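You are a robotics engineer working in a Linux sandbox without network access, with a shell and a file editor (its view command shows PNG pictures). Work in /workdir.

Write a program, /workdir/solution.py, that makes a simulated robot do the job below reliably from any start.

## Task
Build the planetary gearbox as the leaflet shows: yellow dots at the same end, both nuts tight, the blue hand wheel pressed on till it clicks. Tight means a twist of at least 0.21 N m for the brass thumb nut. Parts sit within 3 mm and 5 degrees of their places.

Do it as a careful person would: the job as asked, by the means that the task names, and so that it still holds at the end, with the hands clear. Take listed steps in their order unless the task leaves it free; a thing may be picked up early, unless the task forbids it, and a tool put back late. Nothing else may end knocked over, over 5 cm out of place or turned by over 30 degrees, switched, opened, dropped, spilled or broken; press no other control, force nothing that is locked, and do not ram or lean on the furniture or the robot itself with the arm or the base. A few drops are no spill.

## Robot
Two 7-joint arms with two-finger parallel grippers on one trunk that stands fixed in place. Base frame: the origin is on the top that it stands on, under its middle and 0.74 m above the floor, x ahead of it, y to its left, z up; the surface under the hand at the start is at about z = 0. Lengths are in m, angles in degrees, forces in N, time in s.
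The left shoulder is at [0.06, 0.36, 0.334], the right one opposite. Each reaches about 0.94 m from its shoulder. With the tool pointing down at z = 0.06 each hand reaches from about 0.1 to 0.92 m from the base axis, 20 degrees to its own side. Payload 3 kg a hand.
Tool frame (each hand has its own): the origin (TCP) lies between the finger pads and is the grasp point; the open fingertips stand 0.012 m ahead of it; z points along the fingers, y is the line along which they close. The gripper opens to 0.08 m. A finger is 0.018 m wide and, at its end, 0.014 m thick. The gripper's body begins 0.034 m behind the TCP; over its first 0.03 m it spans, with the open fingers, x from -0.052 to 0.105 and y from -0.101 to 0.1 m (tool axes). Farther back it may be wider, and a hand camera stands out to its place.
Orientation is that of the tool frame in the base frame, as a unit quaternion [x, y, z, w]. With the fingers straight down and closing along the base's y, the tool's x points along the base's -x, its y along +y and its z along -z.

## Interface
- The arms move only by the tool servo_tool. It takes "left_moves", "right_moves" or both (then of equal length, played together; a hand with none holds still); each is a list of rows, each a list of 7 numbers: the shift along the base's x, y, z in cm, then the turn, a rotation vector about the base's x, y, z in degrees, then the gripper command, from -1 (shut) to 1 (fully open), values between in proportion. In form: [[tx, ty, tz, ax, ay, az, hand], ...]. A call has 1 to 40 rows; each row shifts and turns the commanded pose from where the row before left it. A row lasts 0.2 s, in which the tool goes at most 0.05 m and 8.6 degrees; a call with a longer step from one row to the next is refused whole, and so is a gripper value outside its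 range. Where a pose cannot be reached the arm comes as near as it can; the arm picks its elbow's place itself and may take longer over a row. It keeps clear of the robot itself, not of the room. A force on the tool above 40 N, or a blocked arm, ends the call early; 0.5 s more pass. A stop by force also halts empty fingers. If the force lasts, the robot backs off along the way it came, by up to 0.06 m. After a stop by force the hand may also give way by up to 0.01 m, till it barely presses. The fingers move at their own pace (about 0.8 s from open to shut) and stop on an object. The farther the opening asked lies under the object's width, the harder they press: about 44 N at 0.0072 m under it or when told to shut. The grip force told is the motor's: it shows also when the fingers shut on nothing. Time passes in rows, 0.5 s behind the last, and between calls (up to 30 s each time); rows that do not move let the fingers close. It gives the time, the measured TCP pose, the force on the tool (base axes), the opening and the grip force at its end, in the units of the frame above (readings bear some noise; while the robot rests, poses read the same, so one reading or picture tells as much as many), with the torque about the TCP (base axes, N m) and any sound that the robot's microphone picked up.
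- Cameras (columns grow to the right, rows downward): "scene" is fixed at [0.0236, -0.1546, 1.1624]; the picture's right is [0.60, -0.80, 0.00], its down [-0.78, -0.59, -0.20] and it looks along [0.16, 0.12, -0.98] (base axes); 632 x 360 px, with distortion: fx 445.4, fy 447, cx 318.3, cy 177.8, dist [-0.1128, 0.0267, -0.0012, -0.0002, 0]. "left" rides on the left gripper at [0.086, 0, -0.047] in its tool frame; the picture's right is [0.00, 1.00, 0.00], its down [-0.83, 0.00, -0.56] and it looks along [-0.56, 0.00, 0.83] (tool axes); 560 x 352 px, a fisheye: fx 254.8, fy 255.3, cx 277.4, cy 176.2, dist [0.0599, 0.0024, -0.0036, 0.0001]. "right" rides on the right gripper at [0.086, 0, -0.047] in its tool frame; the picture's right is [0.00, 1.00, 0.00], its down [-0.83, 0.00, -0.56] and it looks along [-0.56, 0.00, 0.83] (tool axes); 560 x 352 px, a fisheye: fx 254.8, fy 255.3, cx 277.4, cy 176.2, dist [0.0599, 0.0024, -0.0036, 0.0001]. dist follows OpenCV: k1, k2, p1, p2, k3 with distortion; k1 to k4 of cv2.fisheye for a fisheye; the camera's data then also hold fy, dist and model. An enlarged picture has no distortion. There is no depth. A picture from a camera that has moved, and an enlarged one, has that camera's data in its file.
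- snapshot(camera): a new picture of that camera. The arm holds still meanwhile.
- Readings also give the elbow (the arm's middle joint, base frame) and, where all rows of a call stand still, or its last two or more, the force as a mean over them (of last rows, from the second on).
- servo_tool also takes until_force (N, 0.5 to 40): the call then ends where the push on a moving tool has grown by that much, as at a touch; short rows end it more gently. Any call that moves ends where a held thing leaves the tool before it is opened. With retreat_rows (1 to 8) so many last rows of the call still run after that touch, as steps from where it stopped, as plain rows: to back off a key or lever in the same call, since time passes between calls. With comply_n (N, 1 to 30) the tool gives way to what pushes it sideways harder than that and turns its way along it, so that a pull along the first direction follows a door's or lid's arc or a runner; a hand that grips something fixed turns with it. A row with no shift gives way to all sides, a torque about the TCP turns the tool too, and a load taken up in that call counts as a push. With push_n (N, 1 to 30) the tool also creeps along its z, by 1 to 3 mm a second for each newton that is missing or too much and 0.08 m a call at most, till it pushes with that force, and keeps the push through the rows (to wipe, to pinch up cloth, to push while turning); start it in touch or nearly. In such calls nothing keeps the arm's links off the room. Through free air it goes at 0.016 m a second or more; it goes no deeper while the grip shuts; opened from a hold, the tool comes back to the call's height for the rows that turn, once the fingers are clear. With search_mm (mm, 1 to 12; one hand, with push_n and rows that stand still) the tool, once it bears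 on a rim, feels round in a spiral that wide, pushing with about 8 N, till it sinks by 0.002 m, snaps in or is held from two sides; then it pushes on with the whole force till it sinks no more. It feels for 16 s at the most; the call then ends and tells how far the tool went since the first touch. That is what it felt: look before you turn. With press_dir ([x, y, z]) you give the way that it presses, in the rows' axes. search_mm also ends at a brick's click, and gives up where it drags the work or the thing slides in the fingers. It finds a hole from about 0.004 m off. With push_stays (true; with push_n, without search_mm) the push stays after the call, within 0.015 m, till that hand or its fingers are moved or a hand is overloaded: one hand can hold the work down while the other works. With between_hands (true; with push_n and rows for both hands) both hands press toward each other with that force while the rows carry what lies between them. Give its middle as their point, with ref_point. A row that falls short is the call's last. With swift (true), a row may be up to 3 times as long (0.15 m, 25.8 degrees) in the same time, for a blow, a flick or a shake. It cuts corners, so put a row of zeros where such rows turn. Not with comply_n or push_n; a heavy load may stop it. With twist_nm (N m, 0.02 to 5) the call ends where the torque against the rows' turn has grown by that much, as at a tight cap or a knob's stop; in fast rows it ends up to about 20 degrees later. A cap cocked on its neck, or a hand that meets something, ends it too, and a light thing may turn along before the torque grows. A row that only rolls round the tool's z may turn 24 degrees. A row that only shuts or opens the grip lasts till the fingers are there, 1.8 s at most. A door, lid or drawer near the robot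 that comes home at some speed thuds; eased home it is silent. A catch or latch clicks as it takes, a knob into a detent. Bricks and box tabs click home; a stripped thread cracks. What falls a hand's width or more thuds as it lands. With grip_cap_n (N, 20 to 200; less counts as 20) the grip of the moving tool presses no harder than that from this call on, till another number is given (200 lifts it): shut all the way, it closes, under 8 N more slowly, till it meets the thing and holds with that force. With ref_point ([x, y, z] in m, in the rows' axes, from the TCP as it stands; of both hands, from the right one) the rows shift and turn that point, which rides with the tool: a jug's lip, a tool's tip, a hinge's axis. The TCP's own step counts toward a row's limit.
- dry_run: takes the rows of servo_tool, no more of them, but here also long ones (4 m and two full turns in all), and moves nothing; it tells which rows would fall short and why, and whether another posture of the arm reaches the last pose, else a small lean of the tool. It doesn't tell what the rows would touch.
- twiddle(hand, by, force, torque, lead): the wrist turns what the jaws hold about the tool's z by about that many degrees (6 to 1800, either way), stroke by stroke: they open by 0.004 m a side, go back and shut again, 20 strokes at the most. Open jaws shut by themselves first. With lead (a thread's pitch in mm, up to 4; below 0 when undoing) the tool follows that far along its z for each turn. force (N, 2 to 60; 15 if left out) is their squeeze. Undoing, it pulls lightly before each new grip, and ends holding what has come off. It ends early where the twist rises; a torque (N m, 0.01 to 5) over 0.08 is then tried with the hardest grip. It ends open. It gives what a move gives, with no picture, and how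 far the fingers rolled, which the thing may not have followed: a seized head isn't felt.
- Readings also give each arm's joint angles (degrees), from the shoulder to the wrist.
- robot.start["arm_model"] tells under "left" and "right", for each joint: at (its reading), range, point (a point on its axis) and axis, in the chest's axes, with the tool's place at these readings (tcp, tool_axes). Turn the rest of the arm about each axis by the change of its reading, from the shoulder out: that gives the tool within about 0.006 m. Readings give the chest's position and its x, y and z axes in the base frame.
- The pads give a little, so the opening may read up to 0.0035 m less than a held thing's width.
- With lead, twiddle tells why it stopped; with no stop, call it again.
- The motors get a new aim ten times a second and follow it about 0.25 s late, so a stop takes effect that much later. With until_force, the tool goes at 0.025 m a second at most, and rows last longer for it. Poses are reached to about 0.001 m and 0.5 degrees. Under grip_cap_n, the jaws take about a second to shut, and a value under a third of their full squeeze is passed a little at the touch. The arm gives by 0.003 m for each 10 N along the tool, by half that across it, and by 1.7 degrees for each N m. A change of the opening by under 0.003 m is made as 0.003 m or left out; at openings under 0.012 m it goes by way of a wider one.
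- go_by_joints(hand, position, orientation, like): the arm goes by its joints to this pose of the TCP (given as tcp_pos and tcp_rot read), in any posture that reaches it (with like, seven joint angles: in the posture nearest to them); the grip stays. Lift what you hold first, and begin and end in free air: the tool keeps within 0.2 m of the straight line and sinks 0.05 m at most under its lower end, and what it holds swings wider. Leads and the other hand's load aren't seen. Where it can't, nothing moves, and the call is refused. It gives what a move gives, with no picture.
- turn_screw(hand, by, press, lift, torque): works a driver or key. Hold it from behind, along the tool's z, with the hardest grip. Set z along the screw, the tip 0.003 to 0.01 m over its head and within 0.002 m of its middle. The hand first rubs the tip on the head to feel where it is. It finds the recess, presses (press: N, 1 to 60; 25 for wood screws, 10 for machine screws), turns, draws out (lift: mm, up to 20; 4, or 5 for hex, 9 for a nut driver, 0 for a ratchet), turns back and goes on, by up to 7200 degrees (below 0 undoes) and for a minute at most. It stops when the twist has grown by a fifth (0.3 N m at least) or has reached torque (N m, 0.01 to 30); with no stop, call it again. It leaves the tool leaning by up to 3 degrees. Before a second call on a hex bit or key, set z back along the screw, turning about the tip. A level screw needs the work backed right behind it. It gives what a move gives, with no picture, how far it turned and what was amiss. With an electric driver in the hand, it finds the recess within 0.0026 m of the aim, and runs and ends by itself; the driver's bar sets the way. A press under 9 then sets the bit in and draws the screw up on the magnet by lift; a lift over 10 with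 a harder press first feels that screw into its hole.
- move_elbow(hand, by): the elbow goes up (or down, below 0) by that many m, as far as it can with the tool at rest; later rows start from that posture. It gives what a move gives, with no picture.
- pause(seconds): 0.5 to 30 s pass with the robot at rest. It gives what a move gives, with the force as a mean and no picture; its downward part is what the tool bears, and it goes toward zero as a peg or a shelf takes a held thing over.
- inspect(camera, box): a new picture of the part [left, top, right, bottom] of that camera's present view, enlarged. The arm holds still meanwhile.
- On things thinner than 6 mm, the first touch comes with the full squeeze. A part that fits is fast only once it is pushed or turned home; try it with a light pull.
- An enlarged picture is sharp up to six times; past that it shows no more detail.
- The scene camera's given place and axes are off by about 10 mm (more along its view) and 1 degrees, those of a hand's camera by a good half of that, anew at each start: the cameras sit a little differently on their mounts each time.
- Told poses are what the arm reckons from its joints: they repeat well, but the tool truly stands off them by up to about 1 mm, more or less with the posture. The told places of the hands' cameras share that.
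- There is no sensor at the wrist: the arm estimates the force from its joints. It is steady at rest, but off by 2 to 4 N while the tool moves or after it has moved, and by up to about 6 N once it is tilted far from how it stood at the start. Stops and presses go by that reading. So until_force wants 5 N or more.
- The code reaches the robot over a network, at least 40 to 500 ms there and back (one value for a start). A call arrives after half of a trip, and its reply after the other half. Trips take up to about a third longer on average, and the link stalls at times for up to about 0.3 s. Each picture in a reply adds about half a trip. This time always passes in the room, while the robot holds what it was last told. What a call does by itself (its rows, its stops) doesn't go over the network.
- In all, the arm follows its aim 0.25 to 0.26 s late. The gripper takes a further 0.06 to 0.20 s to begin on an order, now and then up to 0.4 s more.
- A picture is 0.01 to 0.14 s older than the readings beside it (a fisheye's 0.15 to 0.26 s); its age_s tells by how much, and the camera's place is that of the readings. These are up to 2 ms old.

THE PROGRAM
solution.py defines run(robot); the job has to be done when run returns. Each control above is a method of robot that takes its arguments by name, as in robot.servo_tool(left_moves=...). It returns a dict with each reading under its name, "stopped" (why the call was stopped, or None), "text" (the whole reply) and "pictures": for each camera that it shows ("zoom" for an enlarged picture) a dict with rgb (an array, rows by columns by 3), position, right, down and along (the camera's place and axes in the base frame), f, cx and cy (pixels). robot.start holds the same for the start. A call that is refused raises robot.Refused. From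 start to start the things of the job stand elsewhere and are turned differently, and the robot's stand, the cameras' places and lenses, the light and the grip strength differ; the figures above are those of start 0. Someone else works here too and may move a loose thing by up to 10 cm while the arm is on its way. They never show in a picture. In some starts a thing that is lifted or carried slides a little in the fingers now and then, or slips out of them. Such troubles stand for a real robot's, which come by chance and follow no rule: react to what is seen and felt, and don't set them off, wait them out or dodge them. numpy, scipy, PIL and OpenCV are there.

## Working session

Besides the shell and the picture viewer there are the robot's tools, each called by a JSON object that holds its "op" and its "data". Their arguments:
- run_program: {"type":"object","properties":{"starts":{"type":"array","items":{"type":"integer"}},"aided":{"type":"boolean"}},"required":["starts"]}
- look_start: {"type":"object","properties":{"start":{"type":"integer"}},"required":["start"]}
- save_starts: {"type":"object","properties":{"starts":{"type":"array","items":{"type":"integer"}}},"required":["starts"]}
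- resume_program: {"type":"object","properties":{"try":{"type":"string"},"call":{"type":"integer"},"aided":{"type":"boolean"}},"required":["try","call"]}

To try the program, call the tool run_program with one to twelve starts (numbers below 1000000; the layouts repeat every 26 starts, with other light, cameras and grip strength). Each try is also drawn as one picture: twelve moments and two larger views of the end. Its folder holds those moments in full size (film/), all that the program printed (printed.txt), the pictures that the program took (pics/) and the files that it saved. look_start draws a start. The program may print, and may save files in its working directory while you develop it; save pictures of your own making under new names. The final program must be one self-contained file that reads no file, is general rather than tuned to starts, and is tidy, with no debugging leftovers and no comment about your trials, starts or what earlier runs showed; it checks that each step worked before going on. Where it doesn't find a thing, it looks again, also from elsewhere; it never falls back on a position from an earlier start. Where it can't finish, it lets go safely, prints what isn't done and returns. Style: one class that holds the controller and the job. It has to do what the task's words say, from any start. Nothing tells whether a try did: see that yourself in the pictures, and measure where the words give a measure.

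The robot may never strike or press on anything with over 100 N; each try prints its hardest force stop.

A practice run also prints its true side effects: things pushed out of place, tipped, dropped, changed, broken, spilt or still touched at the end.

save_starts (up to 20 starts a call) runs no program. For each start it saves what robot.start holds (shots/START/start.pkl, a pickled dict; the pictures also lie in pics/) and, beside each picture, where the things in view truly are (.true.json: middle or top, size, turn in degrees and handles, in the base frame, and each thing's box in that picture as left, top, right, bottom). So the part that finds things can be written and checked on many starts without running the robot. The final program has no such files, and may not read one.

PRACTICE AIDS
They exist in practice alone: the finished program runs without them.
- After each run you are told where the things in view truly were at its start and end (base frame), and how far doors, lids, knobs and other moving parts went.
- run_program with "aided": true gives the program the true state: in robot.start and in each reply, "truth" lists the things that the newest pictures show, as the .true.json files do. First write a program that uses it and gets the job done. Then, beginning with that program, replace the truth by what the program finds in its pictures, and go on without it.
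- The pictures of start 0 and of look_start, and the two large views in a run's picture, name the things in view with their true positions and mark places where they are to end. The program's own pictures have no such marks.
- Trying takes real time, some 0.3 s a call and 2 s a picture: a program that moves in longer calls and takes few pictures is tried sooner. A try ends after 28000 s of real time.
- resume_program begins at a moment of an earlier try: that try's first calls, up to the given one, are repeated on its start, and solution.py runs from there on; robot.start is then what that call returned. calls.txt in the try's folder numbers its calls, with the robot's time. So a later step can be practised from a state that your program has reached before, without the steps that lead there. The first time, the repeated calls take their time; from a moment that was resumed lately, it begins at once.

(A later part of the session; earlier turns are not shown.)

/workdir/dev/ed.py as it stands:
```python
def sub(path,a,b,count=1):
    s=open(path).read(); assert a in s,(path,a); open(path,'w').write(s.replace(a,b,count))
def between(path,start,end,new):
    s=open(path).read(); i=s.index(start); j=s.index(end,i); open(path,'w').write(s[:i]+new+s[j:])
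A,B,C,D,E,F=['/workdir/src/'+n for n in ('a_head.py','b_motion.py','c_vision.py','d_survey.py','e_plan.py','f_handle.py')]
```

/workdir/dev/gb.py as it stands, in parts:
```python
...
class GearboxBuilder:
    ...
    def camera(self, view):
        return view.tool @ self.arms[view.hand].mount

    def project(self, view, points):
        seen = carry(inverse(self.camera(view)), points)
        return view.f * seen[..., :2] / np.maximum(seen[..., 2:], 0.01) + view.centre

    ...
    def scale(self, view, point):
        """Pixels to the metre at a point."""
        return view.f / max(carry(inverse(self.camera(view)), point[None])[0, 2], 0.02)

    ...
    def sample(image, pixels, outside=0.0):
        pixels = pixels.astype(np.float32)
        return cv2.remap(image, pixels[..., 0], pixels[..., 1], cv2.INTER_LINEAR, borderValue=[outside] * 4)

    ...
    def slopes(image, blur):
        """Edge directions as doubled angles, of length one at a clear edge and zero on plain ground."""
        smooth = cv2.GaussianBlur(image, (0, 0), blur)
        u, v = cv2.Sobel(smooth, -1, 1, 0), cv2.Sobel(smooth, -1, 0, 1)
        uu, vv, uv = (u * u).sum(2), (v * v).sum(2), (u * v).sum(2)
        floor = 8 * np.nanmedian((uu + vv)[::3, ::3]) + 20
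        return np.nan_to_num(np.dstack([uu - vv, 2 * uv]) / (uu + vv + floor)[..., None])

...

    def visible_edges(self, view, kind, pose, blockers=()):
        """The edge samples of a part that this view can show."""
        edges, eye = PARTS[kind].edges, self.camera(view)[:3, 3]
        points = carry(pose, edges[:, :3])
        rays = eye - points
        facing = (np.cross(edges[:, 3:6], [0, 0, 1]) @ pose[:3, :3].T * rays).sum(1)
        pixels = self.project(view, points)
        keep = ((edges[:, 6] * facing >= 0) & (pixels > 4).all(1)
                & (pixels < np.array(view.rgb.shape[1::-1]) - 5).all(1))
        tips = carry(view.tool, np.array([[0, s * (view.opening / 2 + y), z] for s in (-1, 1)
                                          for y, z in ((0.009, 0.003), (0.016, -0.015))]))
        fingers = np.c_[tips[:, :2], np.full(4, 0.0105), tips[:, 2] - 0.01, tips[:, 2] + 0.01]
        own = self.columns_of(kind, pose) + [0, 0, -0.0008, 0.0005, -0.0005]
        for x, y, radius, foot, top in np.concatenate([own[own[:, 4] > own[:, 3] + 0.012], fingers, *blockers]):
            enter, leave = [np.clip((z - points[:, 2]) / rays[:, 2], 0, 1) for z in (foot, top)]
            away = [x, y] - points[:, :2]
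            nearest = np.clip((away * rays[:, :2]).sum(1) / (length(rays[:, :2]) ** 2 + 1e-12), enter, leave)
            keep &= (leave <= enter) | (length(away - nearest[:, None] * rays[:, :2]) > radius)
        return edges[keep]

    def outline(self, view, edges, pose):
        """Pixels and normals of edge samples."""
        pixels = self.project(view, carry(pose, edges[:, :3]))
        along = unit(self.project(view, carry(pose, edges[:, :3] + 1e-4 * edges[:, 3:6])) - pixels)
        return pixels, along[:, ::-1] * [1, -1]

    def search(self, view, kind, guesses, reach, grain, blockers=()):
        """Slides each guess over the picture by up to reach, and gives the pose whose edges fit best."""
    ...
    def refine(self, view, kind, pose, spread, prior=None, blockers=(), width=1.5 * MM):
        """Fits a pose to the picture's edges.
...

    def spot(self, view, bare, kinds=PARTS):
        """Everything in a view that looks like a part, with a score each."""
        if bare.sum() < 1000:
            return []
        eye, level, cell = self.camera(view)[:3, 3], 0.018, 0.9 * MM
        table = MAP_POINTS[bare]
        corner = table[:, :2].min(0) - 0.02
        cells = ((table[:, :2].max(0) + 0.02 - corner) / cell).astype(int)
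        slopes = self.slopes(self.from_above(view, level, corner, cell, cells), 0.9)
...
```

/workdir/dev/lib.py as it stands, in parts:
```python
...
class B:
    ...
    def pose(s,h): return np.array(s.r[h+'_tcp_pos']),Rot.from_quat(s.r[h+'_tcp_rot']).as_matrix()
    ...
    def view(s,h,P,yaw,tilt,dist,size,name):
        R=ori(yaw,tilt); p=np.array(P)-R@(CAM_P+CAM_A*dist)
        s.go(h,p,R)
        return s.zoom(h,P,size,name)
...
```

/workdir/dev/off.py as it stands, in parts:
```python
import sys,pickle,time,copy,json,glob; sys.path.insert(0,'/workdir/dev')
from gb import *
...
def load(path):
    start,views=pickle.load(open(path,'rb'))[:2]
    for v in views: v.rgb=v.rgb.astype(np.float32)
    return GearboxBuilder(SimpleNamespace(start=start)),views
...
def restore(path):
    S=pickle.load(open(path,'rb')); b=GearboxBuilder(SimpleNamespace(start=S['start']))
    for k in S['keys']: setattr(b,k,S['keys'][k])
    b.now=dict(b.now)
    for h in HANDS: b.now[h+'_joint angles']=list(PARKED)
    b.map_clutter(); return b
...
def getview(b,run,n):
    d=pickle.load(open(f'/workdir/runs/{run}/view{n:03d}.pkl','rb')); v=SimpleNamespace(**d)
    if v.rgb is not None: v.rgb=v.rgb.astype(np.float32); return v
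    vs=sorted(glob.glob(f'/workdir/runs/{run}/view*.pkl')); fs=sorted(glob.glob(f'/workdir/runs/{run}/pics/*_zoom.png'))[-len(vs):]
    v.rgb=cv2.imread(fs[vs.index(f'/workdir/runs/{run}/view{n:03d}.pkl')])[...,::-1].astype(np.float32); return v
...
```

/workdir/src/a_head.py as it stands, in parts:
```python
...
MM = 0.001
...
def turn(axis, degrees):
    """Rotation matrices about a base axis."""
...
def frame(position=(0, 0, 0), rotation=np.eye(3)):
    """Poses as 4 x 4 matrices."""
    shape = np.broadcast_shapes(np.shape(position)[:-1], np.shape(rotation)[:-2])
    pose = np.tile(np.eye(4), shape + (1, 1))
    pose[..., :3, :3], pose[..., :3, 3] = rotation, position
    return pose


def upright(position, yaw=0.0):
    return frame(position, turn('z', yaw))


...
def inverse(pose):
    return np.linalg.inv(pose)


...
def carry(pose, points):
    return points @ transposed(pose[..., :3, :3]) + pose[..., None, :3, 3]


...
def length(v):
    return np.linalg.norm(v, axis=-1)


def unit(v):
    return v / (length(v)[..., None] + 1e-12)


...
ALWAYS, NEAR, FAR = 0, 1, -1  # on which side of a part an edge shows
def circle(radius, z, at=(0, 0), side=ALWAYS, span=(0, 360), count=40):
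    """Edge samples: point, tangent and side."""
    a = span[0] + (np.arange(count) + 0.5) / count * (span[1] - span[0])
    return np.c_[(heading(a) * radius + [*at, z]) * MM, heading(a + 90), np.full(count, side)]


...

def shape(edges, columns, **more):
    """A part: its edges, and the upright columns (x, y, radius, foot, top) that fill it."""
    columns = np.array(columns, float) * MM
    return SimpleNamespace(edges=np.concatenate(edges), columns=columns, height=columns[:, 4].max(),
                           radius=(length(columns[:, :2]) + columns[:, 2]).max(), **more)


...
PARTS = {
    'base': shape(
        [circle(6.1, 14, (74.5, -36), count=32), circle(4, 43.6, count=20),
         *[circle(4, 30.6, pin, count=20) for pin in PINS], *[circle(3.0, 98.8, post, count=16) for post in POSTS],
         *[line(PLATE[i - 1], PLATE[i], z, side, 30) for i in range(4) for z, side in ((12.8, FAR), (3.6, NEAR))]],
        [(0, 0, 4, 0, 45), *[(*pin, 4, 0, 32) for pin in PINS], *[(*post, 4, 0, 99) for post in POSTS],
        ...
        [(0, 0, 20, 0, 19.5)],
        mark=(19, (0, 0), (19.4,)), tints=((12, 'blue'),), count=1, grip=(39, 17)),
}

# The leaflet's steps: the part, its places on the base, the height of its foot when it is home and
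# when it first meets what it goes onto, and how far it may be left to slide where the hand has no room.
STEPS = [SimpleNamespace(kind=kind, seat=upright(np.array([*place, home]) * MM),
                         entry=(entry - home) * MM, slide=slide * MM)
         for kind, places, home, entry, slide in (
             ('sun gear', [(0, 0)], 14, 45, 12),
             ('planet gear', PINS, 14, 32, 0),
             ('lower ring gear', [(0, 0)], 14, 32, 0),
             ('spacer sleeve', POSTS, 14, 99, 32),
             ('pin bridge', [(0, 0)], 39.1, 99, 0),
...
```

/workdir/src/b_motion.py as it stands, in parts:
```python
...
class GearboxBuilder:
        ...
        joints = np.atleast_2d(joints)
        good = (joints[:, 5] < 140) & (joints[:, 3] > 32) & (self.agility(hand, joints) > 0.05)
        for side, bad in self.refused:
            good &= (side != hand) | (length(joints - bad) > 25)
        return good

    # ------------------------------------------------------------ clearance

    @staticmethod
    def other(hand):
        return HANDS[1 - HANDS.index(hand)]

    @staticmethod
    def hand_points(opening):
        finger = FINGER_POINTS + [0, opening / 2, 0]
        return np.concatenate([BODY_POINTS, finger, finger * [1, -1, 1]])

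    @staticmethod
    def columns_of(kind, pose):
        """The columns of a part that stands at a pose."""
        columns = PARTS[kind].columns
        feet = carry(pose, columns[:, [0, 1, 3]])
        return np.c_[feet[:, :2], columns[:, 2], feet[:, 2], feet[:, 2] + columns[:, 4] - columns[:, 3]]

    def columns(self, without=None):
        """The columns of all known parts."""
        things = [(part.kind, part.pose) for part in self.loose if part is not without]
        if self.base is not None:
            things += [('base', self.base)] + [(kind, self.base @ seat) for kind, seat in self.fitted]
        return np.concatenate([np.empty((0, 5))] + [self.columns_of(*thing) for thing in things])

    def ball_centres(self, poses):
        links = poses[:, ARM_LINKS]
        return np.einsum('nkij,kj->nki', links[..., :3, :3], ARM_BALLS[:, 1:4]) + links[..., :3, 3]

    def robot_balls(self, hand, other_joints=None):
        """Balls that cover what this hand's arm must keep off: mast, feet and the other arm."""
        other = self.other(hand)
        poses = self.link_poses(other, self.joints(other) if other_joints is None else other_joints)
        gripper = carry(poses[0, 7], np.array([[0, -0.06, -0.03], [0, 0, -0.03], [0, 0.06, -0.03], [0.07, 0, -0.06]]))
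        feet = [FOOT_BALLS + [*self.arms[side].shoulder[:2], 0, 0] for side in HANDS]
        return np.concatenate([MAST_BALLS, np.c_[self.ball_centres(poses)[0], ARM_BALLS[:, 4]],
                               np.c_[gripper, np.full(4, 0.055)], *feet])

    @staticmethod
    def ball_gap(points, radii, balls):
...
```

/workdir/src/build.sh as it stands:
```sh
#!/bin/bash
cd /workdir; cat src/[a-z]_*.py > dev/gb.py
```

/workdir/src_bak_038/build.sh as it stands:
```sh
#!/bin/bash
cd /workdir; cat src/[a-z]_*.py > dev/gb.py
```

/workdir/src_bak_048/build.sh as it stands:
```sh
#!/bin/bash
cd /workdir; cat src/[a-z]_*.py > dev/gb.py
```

View /tmp/m.png

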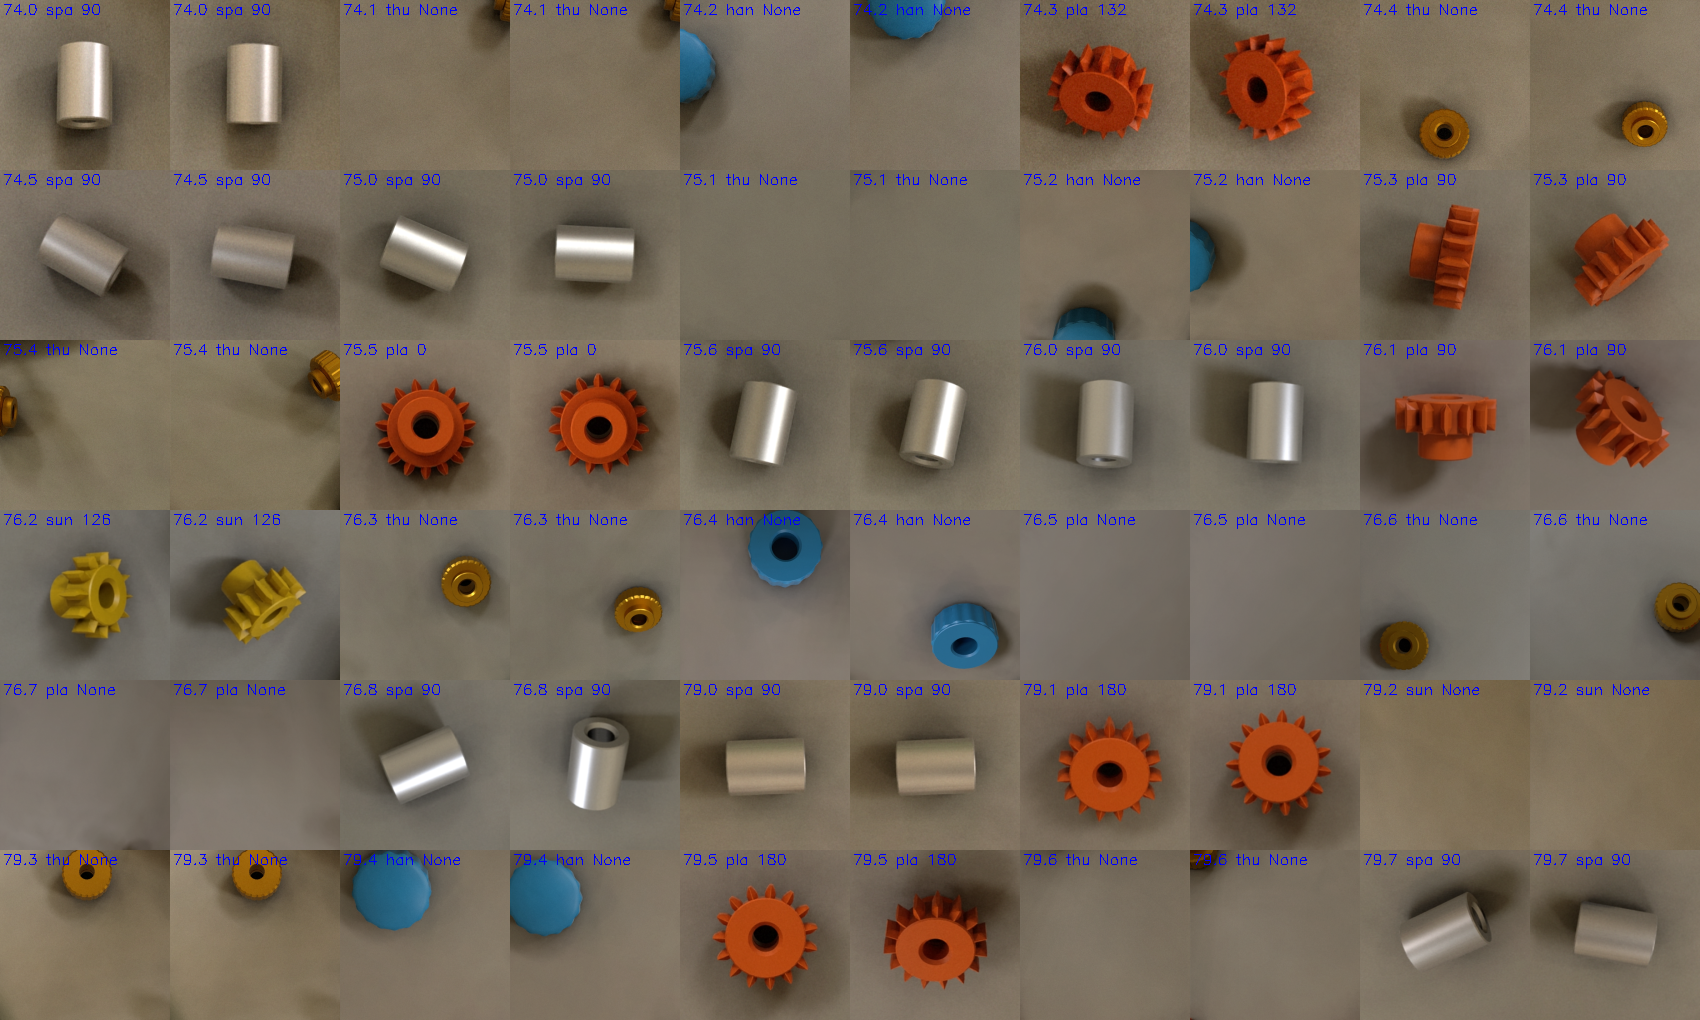

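```bash
cd /workdir && cat > /tmp/e2.py <<'EOF'
import sys; sys.path.insert(0,'/workdir/dev')
from ed import *
between(A,"def shape(edges","POSTS = ",'''def shape(edges, columns, fallen=False, **more):
    """A part: its edges, and the upright columns (x, y, radius, foot, top) that fill it."""
    columns = np.array(columns, float) * MM
    screens = columns[(columns[:, 4] - columns[:, 3] > 13 * MM) | fallen] + np.array([0, 0, -0.8, 0.5, -0.5]) * MM
    return SimpleNamespace(edges=np.concatenate(edges), columns=columns, screens=screens, fallen=fallen,
                           height=columns[:, 4].max(), radius=(length(columns[:, :2]) + columns[:, 2]).max(), **more)


def fallen_shape(drums, bores, tilts, teeth=()):
    """A round part as seen from any side: drums (radius, foot, top), and the tilts at which it comes to rest."""
    rims = [(radius - 0.2, z) for radius, *ends in drums for z in ends] + list(bores)
    widest = max([*drums, *teeth])
    return shape([circle(radius, z, count=int(4 * radius)) for radius, z in rims], [(0, 0, *drum) for drum in [*drums, *teeth]],
                 fallen=True, tilts=tilts, count=0, grip=(2 * widest[0], np.mean(widest[1:])))


''')
sub(A,'''count=1, grip=(39, 17)),
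}
''','''count=1, grip=(39, 17)),
}
KINDS = list(PARTS)
PARTS.update({
    'fallen sun gear': fallen_shape([(9.6, 0, 10), (7.4, 10, 19)], [(4.5, 0), (4.5, 19)], (90, 124, 180), [(13.3, 2, 8)]),
    'fallen planet gear': fallen_shape([(12.3, 0, 10), (9, 10, 19)], [(4.5, 0), (4.5, 19)], (90, 132, 180), [(16.3, 2, 8)]),
    'fallen spacer sleeve': fallen_shape([(8.8, 0, 25.4)], [(4.8, 0), (4.8, 25.4)], (90,)),
    'fallen ball bearing': fallen_shape([(17.5, 0, 11)], [(radius, z) for radius in (7.7, 10.5, 14.5) for z in (0, 11)], (90,)),
    'fallen thumb nut': fallen_shape([(8.5, 0, 5), (13.8, 5, 15)], [(4.3, 0), (4.3, 15)], (90, 180)),
    'fallen hand wheel': fallen_shape([(19.6, 0, 19)], [(7.6, 0)], (90, 180)),
})
''')
between(C,"    def visible_edges(","    def outline(",'''    @staticmethod
    def in_sight(points, eye, columns):
        """Which points an eye sees past some upright columns."""
        rays, free = eye - points, np.ones(len(points), bool)
        for x, y, radius, foot, top in columns:
            enter, leave = np.sort(np.clip(([[foot], [top]] - points[:, 2]) / rays[:, 2], 0, 1), 0)
            away = [x, y] - points[:, :2]
            nearest = np.clip((away * rays[:, :2]).sum(1) / (length(rays[:, :2]) ** 2 + 1e-12), enter, leave)
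            free &= (leave <= enter) | (length(away - nearest[:, None] * rays[:, :2]) > radius)
        return free

    def visible_edges(self, view, kind, pose, blockers=()):
        """The edge samples of a part that this view can show."""
        part, eye = PARTS[kind], self.camera(view)[:3, 3]
        edges, own_eye = part.edges, carry(inverse(pose), eye[None])[0]
        if part.fallen:
            aside = unit(np.cross(own_eye, [0, 0, 1]))
            edges = np.r_[edges, [[*(way * radius * aside[:2]), z, 0, 0, 1, ALWAYS] for way in (-1, 1)
                                  for _, _, radius, foot, top in part.columns for z in np.arange(foot + MM, top - MM, MM)]]
        facing = (np.cross(edges[:, 3:6], [0, 0, 1]) * (own_eye - edges[:, :3])).sum(1)
        points = carry(pose, edges[:, :3])
        pixels = self.project(view, points)
        tips = carry(view.tool, np.array([[0, s * (view.opening / 2 + y), z] for s in (-1, 1)
                                          for y, z in ((0.009, 0.003), (0.016, -0.015))]))
        fingers = np.c_[tips[:, :2], np.full(4, 0.0105), tips[:, 2] - 0.01, tips[:, 2] + 0.01]
        return edges[(edges[:, 6] * facing >= 0) & ((pixels > 4) & (pixels < np.array(view.rgb.shape[1::-1]) - 5)).all(1)
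                     & self.in_sight(edges[:, :3], own_eye, part.screens)
                     & self.in_sight(points, eye, np.concatenate([fingers, *blockers]))]

''')
between(B,'''        """The columns of a part that stands at a pose."""''',"    def columns(self",'''        """The upright columns that hold a part at a pose."""
        columns, slant = PARTS[kind].columns, length(pose[:2, 2])
        half = (columns[:, 4] - columns[:, 3]) / 2
        middles = carry(pose, np.c_[columns[:, :2], columns[:, 3] + half])
        rise = half * abs(pose[2, 2]) + columns[:, 2] * slant
        return np.c_[middles[:, :2], np.hypot(columns[:, 2], half * slant), middles[:, 2] - rise, middles[:, 2] + rise]

''')
sub(D,"def spot(self, view, bare, kinds=PARTS):","def spot(self, view, bare, kinds=KINDS):")
EOF
python3 /tmp/e2.py && bash src/build.sh && cat > dev/fall.py <<'EOF'
import sys,re; sys.path.insert(0,'/workdir/dev')
from off import *
def rests(b,kind,place,tilt,step=15):
    yaws=np.arange(0,360,step if tilt%180 else 360.)
    lying=frame([0,0,0],turn('y',tilt))@frame([0,0,-PARTS[kind].height/2])
    return upright(place-[0,0,b.columns_of(kind,lying)[:,3].min()],yaws)@lying
def match(b,v,kind,pose,grain):
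    e=b.visible_edges(v,kind,pose); px,n=b.outline(v,e,pose); sl=b.slopes(v.rgb,max(grain*b.scale(v,pose[:3,3]),1))
    m=(b.sample(sl,px[None])[0]*np.c_[n[:,0]**2-n[:,1]**2,2*n.prod(1)]).sum(1); return m.mean(),len(m)
if __name__=='__main__':
  ims=[]
  for s in (74,75,76,79):
    run=f'052_start{s}'; b=restore(f'runs/{run}/s0.pkl')
    for i,d in enumerate(pickle.load(open(f'runs/{run}/tips.pkl','rb'))):
        t=d['truth']
        if not t: continue
        for n in d['views']:
            v=getview(b,run,n); K='fallen '+d['kind']; out=[]; wide=b.scale(v,d['where'])<1700
            for tilt in (0,*PARTS[K].tilts):
                p=b.search(v,K,rests(b,K,d['where']*[1,1,0]+[.003,-.004,0],tilt),.012,.8*MM); f=b.refine(v,K,p,(.002,.002,.002,6,6,.01))
                out.append((tilt,f.support,*match(b,v,K,f.pose,.5*MM),np.degrees(np.arctan2(*f.pose[1::-1,2])),length(carry(f.pose,np.array([[0,0,PARTS[K].height/2]]))[0]-d['where'])*1000))
            best=max(out,key=lambda o:o[2])
            print(f"{s}.{i} {d['kind'][:3]} {t['tilt']:3d} {'W' if wide else 'c'} {'ok ' if abs(best[0]-t['tilt'])<9 else 'BAD'}",' | '.join(f'{o[0]}: {o[1]:.2f} {o[2]:.2f} n{o[3]} {o[4]:.0f} e{o[5]:.0f}' for o in out))
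EOF
OMP_NUM_THREADS=1 python3 dev/fall.py
```

```text
74.0 spa  90 W ok  0: 0.68 0.34 n121 135 e11 | 90: 0.86 0.61 n122 0 e1
74.0 spa  90 c ok  0: 0.52 0.50 n120 133 e3 | 90: 0.60 0.73 n121 0 e1
74.0 spa  90 c ok  0: 0.22 0.24 n115 -69 e10 | 90: 0.75 0.81 n130 180 e3
74.0 spa  90 W ok  0: 0.69 0.28 n119 -8 e7 | 90: 0.98 0.80 n135 -180 e1
74.3 pla 132 W ok  0: 0.59 0.35 n151 -12 e7 | 90: 0.53 0.30 n208 -18 e14 | 132: 0.91 0.68 n92 179 e1 | 180: 0.63 0.43 n78 -142 e7
74.3 pla 132 c ok  0: 0.19 0.23 n146 -89 e7 | 90: 0.21 0.32 n190 -178 e11 | 132: 0.71 0.69 n89 -178 e2 | 180: 0.26 0.27 n78 101 e8
74.3 pla 132 c ok  0: 0.31 0.33 n145 11 e8 | 90: 0.23 0.32 n171 -178 e12 | 132: 0.63 0.69 n87 -174 e2 | 180: 0.25 0.27 n78 -61 e8
74.3 pla 132 W ok  0: 0.55 0.38 n148 -94 e7 | 90: 0.56 0.35 n204 -14 e15 | 132: 0.87 0.70 n89 -171 e1 | 180: 0.71 0.36 n78 -70 e8
74.5 spa  90 W ok  0: 0.51 0.24 n121 140 e6 | 90: 0.91 0.71 n130 141 e1
74.5 spa  90 c ok  0: 0.37 0.37 n120 -55 e10 | 90: 0.52 0.57 n122 -41 e2
74.5 spa  90 c ok  0: 0.35 0.22 n120 -113 e8 | 90: 0.64 0.79 n127 -40 e1
74.5 spa  90 W BAD 0: 0.85 0.53 n122 -156 e4 | 90: 0.78 0.50 n122 138 e1
75.0 spa  90 W ok  0: 0.74 0.32 n120 113 e16 | 90: 0.81 0.71 n136 67 e2
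75.0 spa  90 c ok  0: 0.32 0.12 n119 -139 e10 | 90: 0.65 0.80 n128 -113 e1
75.0 spa  90 c ok  0: 0.37 0.24 n120 89 e5 | 90: 0.60 0.76 n126 -116 e1
75.0 spa  90 W ok  0: 0.61 0.22 n121 -46 e7 | 90: 0.80 0.68 n139 66 e1
75.3 pla  90 W BAD 0: 0.75 0.41 n146 140 e11 | 90: 0.89 0.44 n161 -61 e1 | 132: 0.75 0.51 n90 113 e4 | 180: 0.63 0.27 n78 145 e14
75.3 pla  90 c ok  0: 0.26 0.26 n145 -124 e12 | 90: 0.86 0.71 n193 -61 e1 | 132: 0.23 0.37 n83 -121 e3 | 180: 0.24 0.33 n78 40 e10
75.3 pla  90 c ok  0: 0.25 0.27 n146 -50 e10 | 90: 0.76 0.61 n134 -61 e1 | 132: 0.34 0.46 n86 -152 e8 | 180: 0.42 0.32 n78 -114 e9
75.3 pla  90 W ok  0: 0.73 0.37 n146 -132 e10 | 90: 0.89 0.47 n134 -61 e2 | 132: 0.87 0.47 n84 -147 e6 | 180: 0.79 0.37 n78 168 e10
75.5 pla   0 W ok  0: 0.91 0.72 n146 -73 e1 | 90: 0.79 0.36 n208 25 e11 | 132: 0.73 0.63 n88 167 e8 | 180: 0.83 0.60 n78 174 e3
75.5 pla   0 c ok  0: 0.71 0.66 n148 -77 e1 | 90: 0.38 0.31 n171 16 e11 | 132: 0.47 0.58 n90 150 e7 | 180: 0.69 0.52 n78 140 e2
75.5 pla   0 c ok  0: 0.70 0.72 n146 53 e1 | 90: 0.30 0.32 n190 17 e18 | 132: 0.45 0.64 n89 -44 e8 | 180: 0.76 0.56 n78 -153 e1
75.5 pla   0 W BAD 0: 0.99 0.68 n160 -62 e1 | 90: 0.76 0.43 n204 4 e21 | 132: 0.77 0.69 n91 150 e7 | 180: 0.91 0.58 n78 128 e2
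75.6 spa  90 W ok  0: 0.67 0.47 n120 102 e9 | 90: 0.97 0.72 n134 67 e3
75.6 spa  90 c ok  0: 0.45 0.51 n118 -55 e8 | 90: 0.59 0.71 n126 73 e2
75.6 spa  90 c ok  0: 0.36 0.41 n120 79 e10 | 90: 0.71 0.72 n122 65 e1
75.6 spa  90 W ok  0: 0.50 0.22 n119 90 e9 | 90: 0.87 0.72 n135 -111 e2
76.0 spa  90 W ok  0: 0.68 0.53 n121 174 e16 | 90: 0.81 0.58 n122 -141 e1
76.0 spa  90 c ok  0: 0.56 0.57 n121 -96 e4 | 90: 0.66 0.78 n121 -140 e2
76.0 spa  90 c ok  0: 0.39 0.52 n118 134 e16 | 90: 0.48 0.73 n125 43 e1
76.0 spa  90 W ok  0: 0.53 0.35 n122 49 e6 | 90: 0.71 0.63 n122 -140 e2
76.1 pla  90 W ok  0: 0.76 0.58 n138 148 e9 | 90: 0.91 0.58 n148 -18 e1 | 132: 0.60 0.53 n78 -179 e7 | 180: 0.59 0.54 n78 140 e13
76.1 pla  90 c ok  0: 0.43 0.36 n145 11 e9 | 90: 0.85 0.62 n146 -20 e1 | 132: 0.40 0.42 n89 -76 e8 | 180: 0.39 0.36 n78 -104 e8
76.1 pla  90 c ok  0: 0.38 0.14 n134 -94 e11 | 90: 0.81 0.69 n113 -20 e1 | 132: 0.46 0.44 n78 61 e5 | 180: 0.40 0.30 n84 -59 e7
76.1 pla  90 W ok  0: 0.76 0.45 n148 -167 e12 | 90: 0.99 0.63 n188 -18 e1 | 132: 0.77 0.46 n93 149 e4 | 180: 0.76 0.43 n78 -6 e8
76.2 sun 126 W ok  0: 0.65 0.37 n114 180 e6 | 90: 0.74 0.39 n194 157 e8 | 124: 0.96 0.47 n194 -107 e0 | 180: 0.78 0.39 n79 -99 e3
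76.2 sun 126 c ok  0: 0.25 0.38 n117 -108 e4 | 90: 0.45 0.38 n140 -120 e5 | 124: 0.74 0.74 n82 -109 e1 | 180: 0.44 0.36 n67 1 e4
76.2 sun 126 c ok  0: 0.37 0.28 n117 -168 e5 | 90: 0.48 0.34 n134 151 e4 | 124: 0.71 0.53 n111 -109 e1 | 180: 0.48 0.45 n67 47 e4
76.2 sun 126 W ok  0: 0.55 0.42 n126 71 e9 | 90: 0.84 0.36 n179 53 e4 | 124: 0.87 0.69 n86 -109 e1 | 180: 0.78 0.25 n67 87 e7
76.8 spa  90 W ok  0: 0.44 0.24 n120 11 e10 | 90: 0.81 0.70 n136 14 e2
76.8 spa  90 c ok  0: 0.16 0.21 n120 158 e17 | 90: 0.86 0.82 n127 -167 e3
76.8 spa  90 c ok  0: 0.34 0.42 n121 -70 e4 | 90: 0.56 0.69 n122 13 e2
76.8 spa  90 W ok  0: 0.62 0.43 n121 18 e11 | 90: 0.78 0.64 n121 14 e1
79.0 spa  90 W ok  0: 0.50 0.25 n122 151 e8 | 90: 0.95 0.66 n122 153 e1
79.0 spa  90 c ok  0: 0.44 0.32 n119 -26 e6 | 90: 0.76 0.78 n126 153 e2
79.0 spa  90 c ok  0: 0.39 0.28 n120 -5 e6 | 90: 0.59 0.80 n126 153 e2
79.0 spa  90 W ok  0: 0.77 0.64 n122 -159 e4 | 90: 0.90 0.67 n122 152 e1
79.1 pla 180 W ok  0: 0.46 0.44 n149 -98 e3 | 90: 0.69 0.33 n186 99 e10 | 132: 0.61 0.54 n87 134 e4 | 180: 0.99 0.82 n78 140 e1
79.1 pla 180 c ok  0: 0.24 0.25 n141 171 e3 | 90: 0.25 0.23 n148 165 e11 | 132: 0.75 0.84 n78 -17 e7 | 180: 0.58 0.90 n78 -31 e1
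79.1 pla 180 c ok  0: 0.17 0.31 n146 -172 e1 | 90: 0.11 0.28 n189 -73 e19 | 132: 0.35 0.46 n87 148 e5 | 180: 0.44 0.67 n78 122 e2
79.1 pla 180 W ok  0: 0.44 0.44 n147 -166 e2 | 90: 0.56 0.26 n222 -120 e13 | 132: 0.57 0.70 n87 -30 e8 | 180: 1.00 0.85 n78 24 e2
79.5 pla 180 W ok  0: 0.58 0.40 n146 -14 e4 | 90: 0.65 0.23 n190 -148 e10 | 132: 0.52 0.66 n87 -119 e7 | 180: 0.91 0.86 n78 -110 e1
79.5 pla 180 c ok  0: 0.21 0.22 n146 169 e1 | 90: 0.27 0.20 n189 27 e10 | 132: 0.28 0.50 n85 -32 e8 | 180: 0.38 0.87 n78 50 e1
79.5 pla 180 c ok  0: 0.26 0.16 n134 130 e6 | 90: 0.36 0.36 n96 -147 e10 | 132: 0.39 0.46 n78 -134 e8 | 180: 0.72 0.86 n78 -127 e1
79.5 pla 180 W ok  0: 0.54 0.41 n136 -2 e5 | 90: 0.53 0.63 n95 134 e12 | 132: 0.83 0.71 n78 150 e8 | 180: 0.95 0.83 n83 136 e0
79.7 spa  90 W ok  0: 0.79 0.39 n122 -104 e15 | 90: 0.74 0.52 n131 60 e18
79.7 spa  90 c ok  0: 0.26 0.19 n121 -3 e21 | 90: 0.79 0.68 n121 160 e1
79.7 spa  90 c ok  0: 0.37 0.22 n121 -111 e6 | 90: 0.90 0.82 n126 160 e3
79.7 spa  90 W ok  0: 0.60 0.24 n121 39 e9 | 90: 0.64 0.57 n121 148 e3
```

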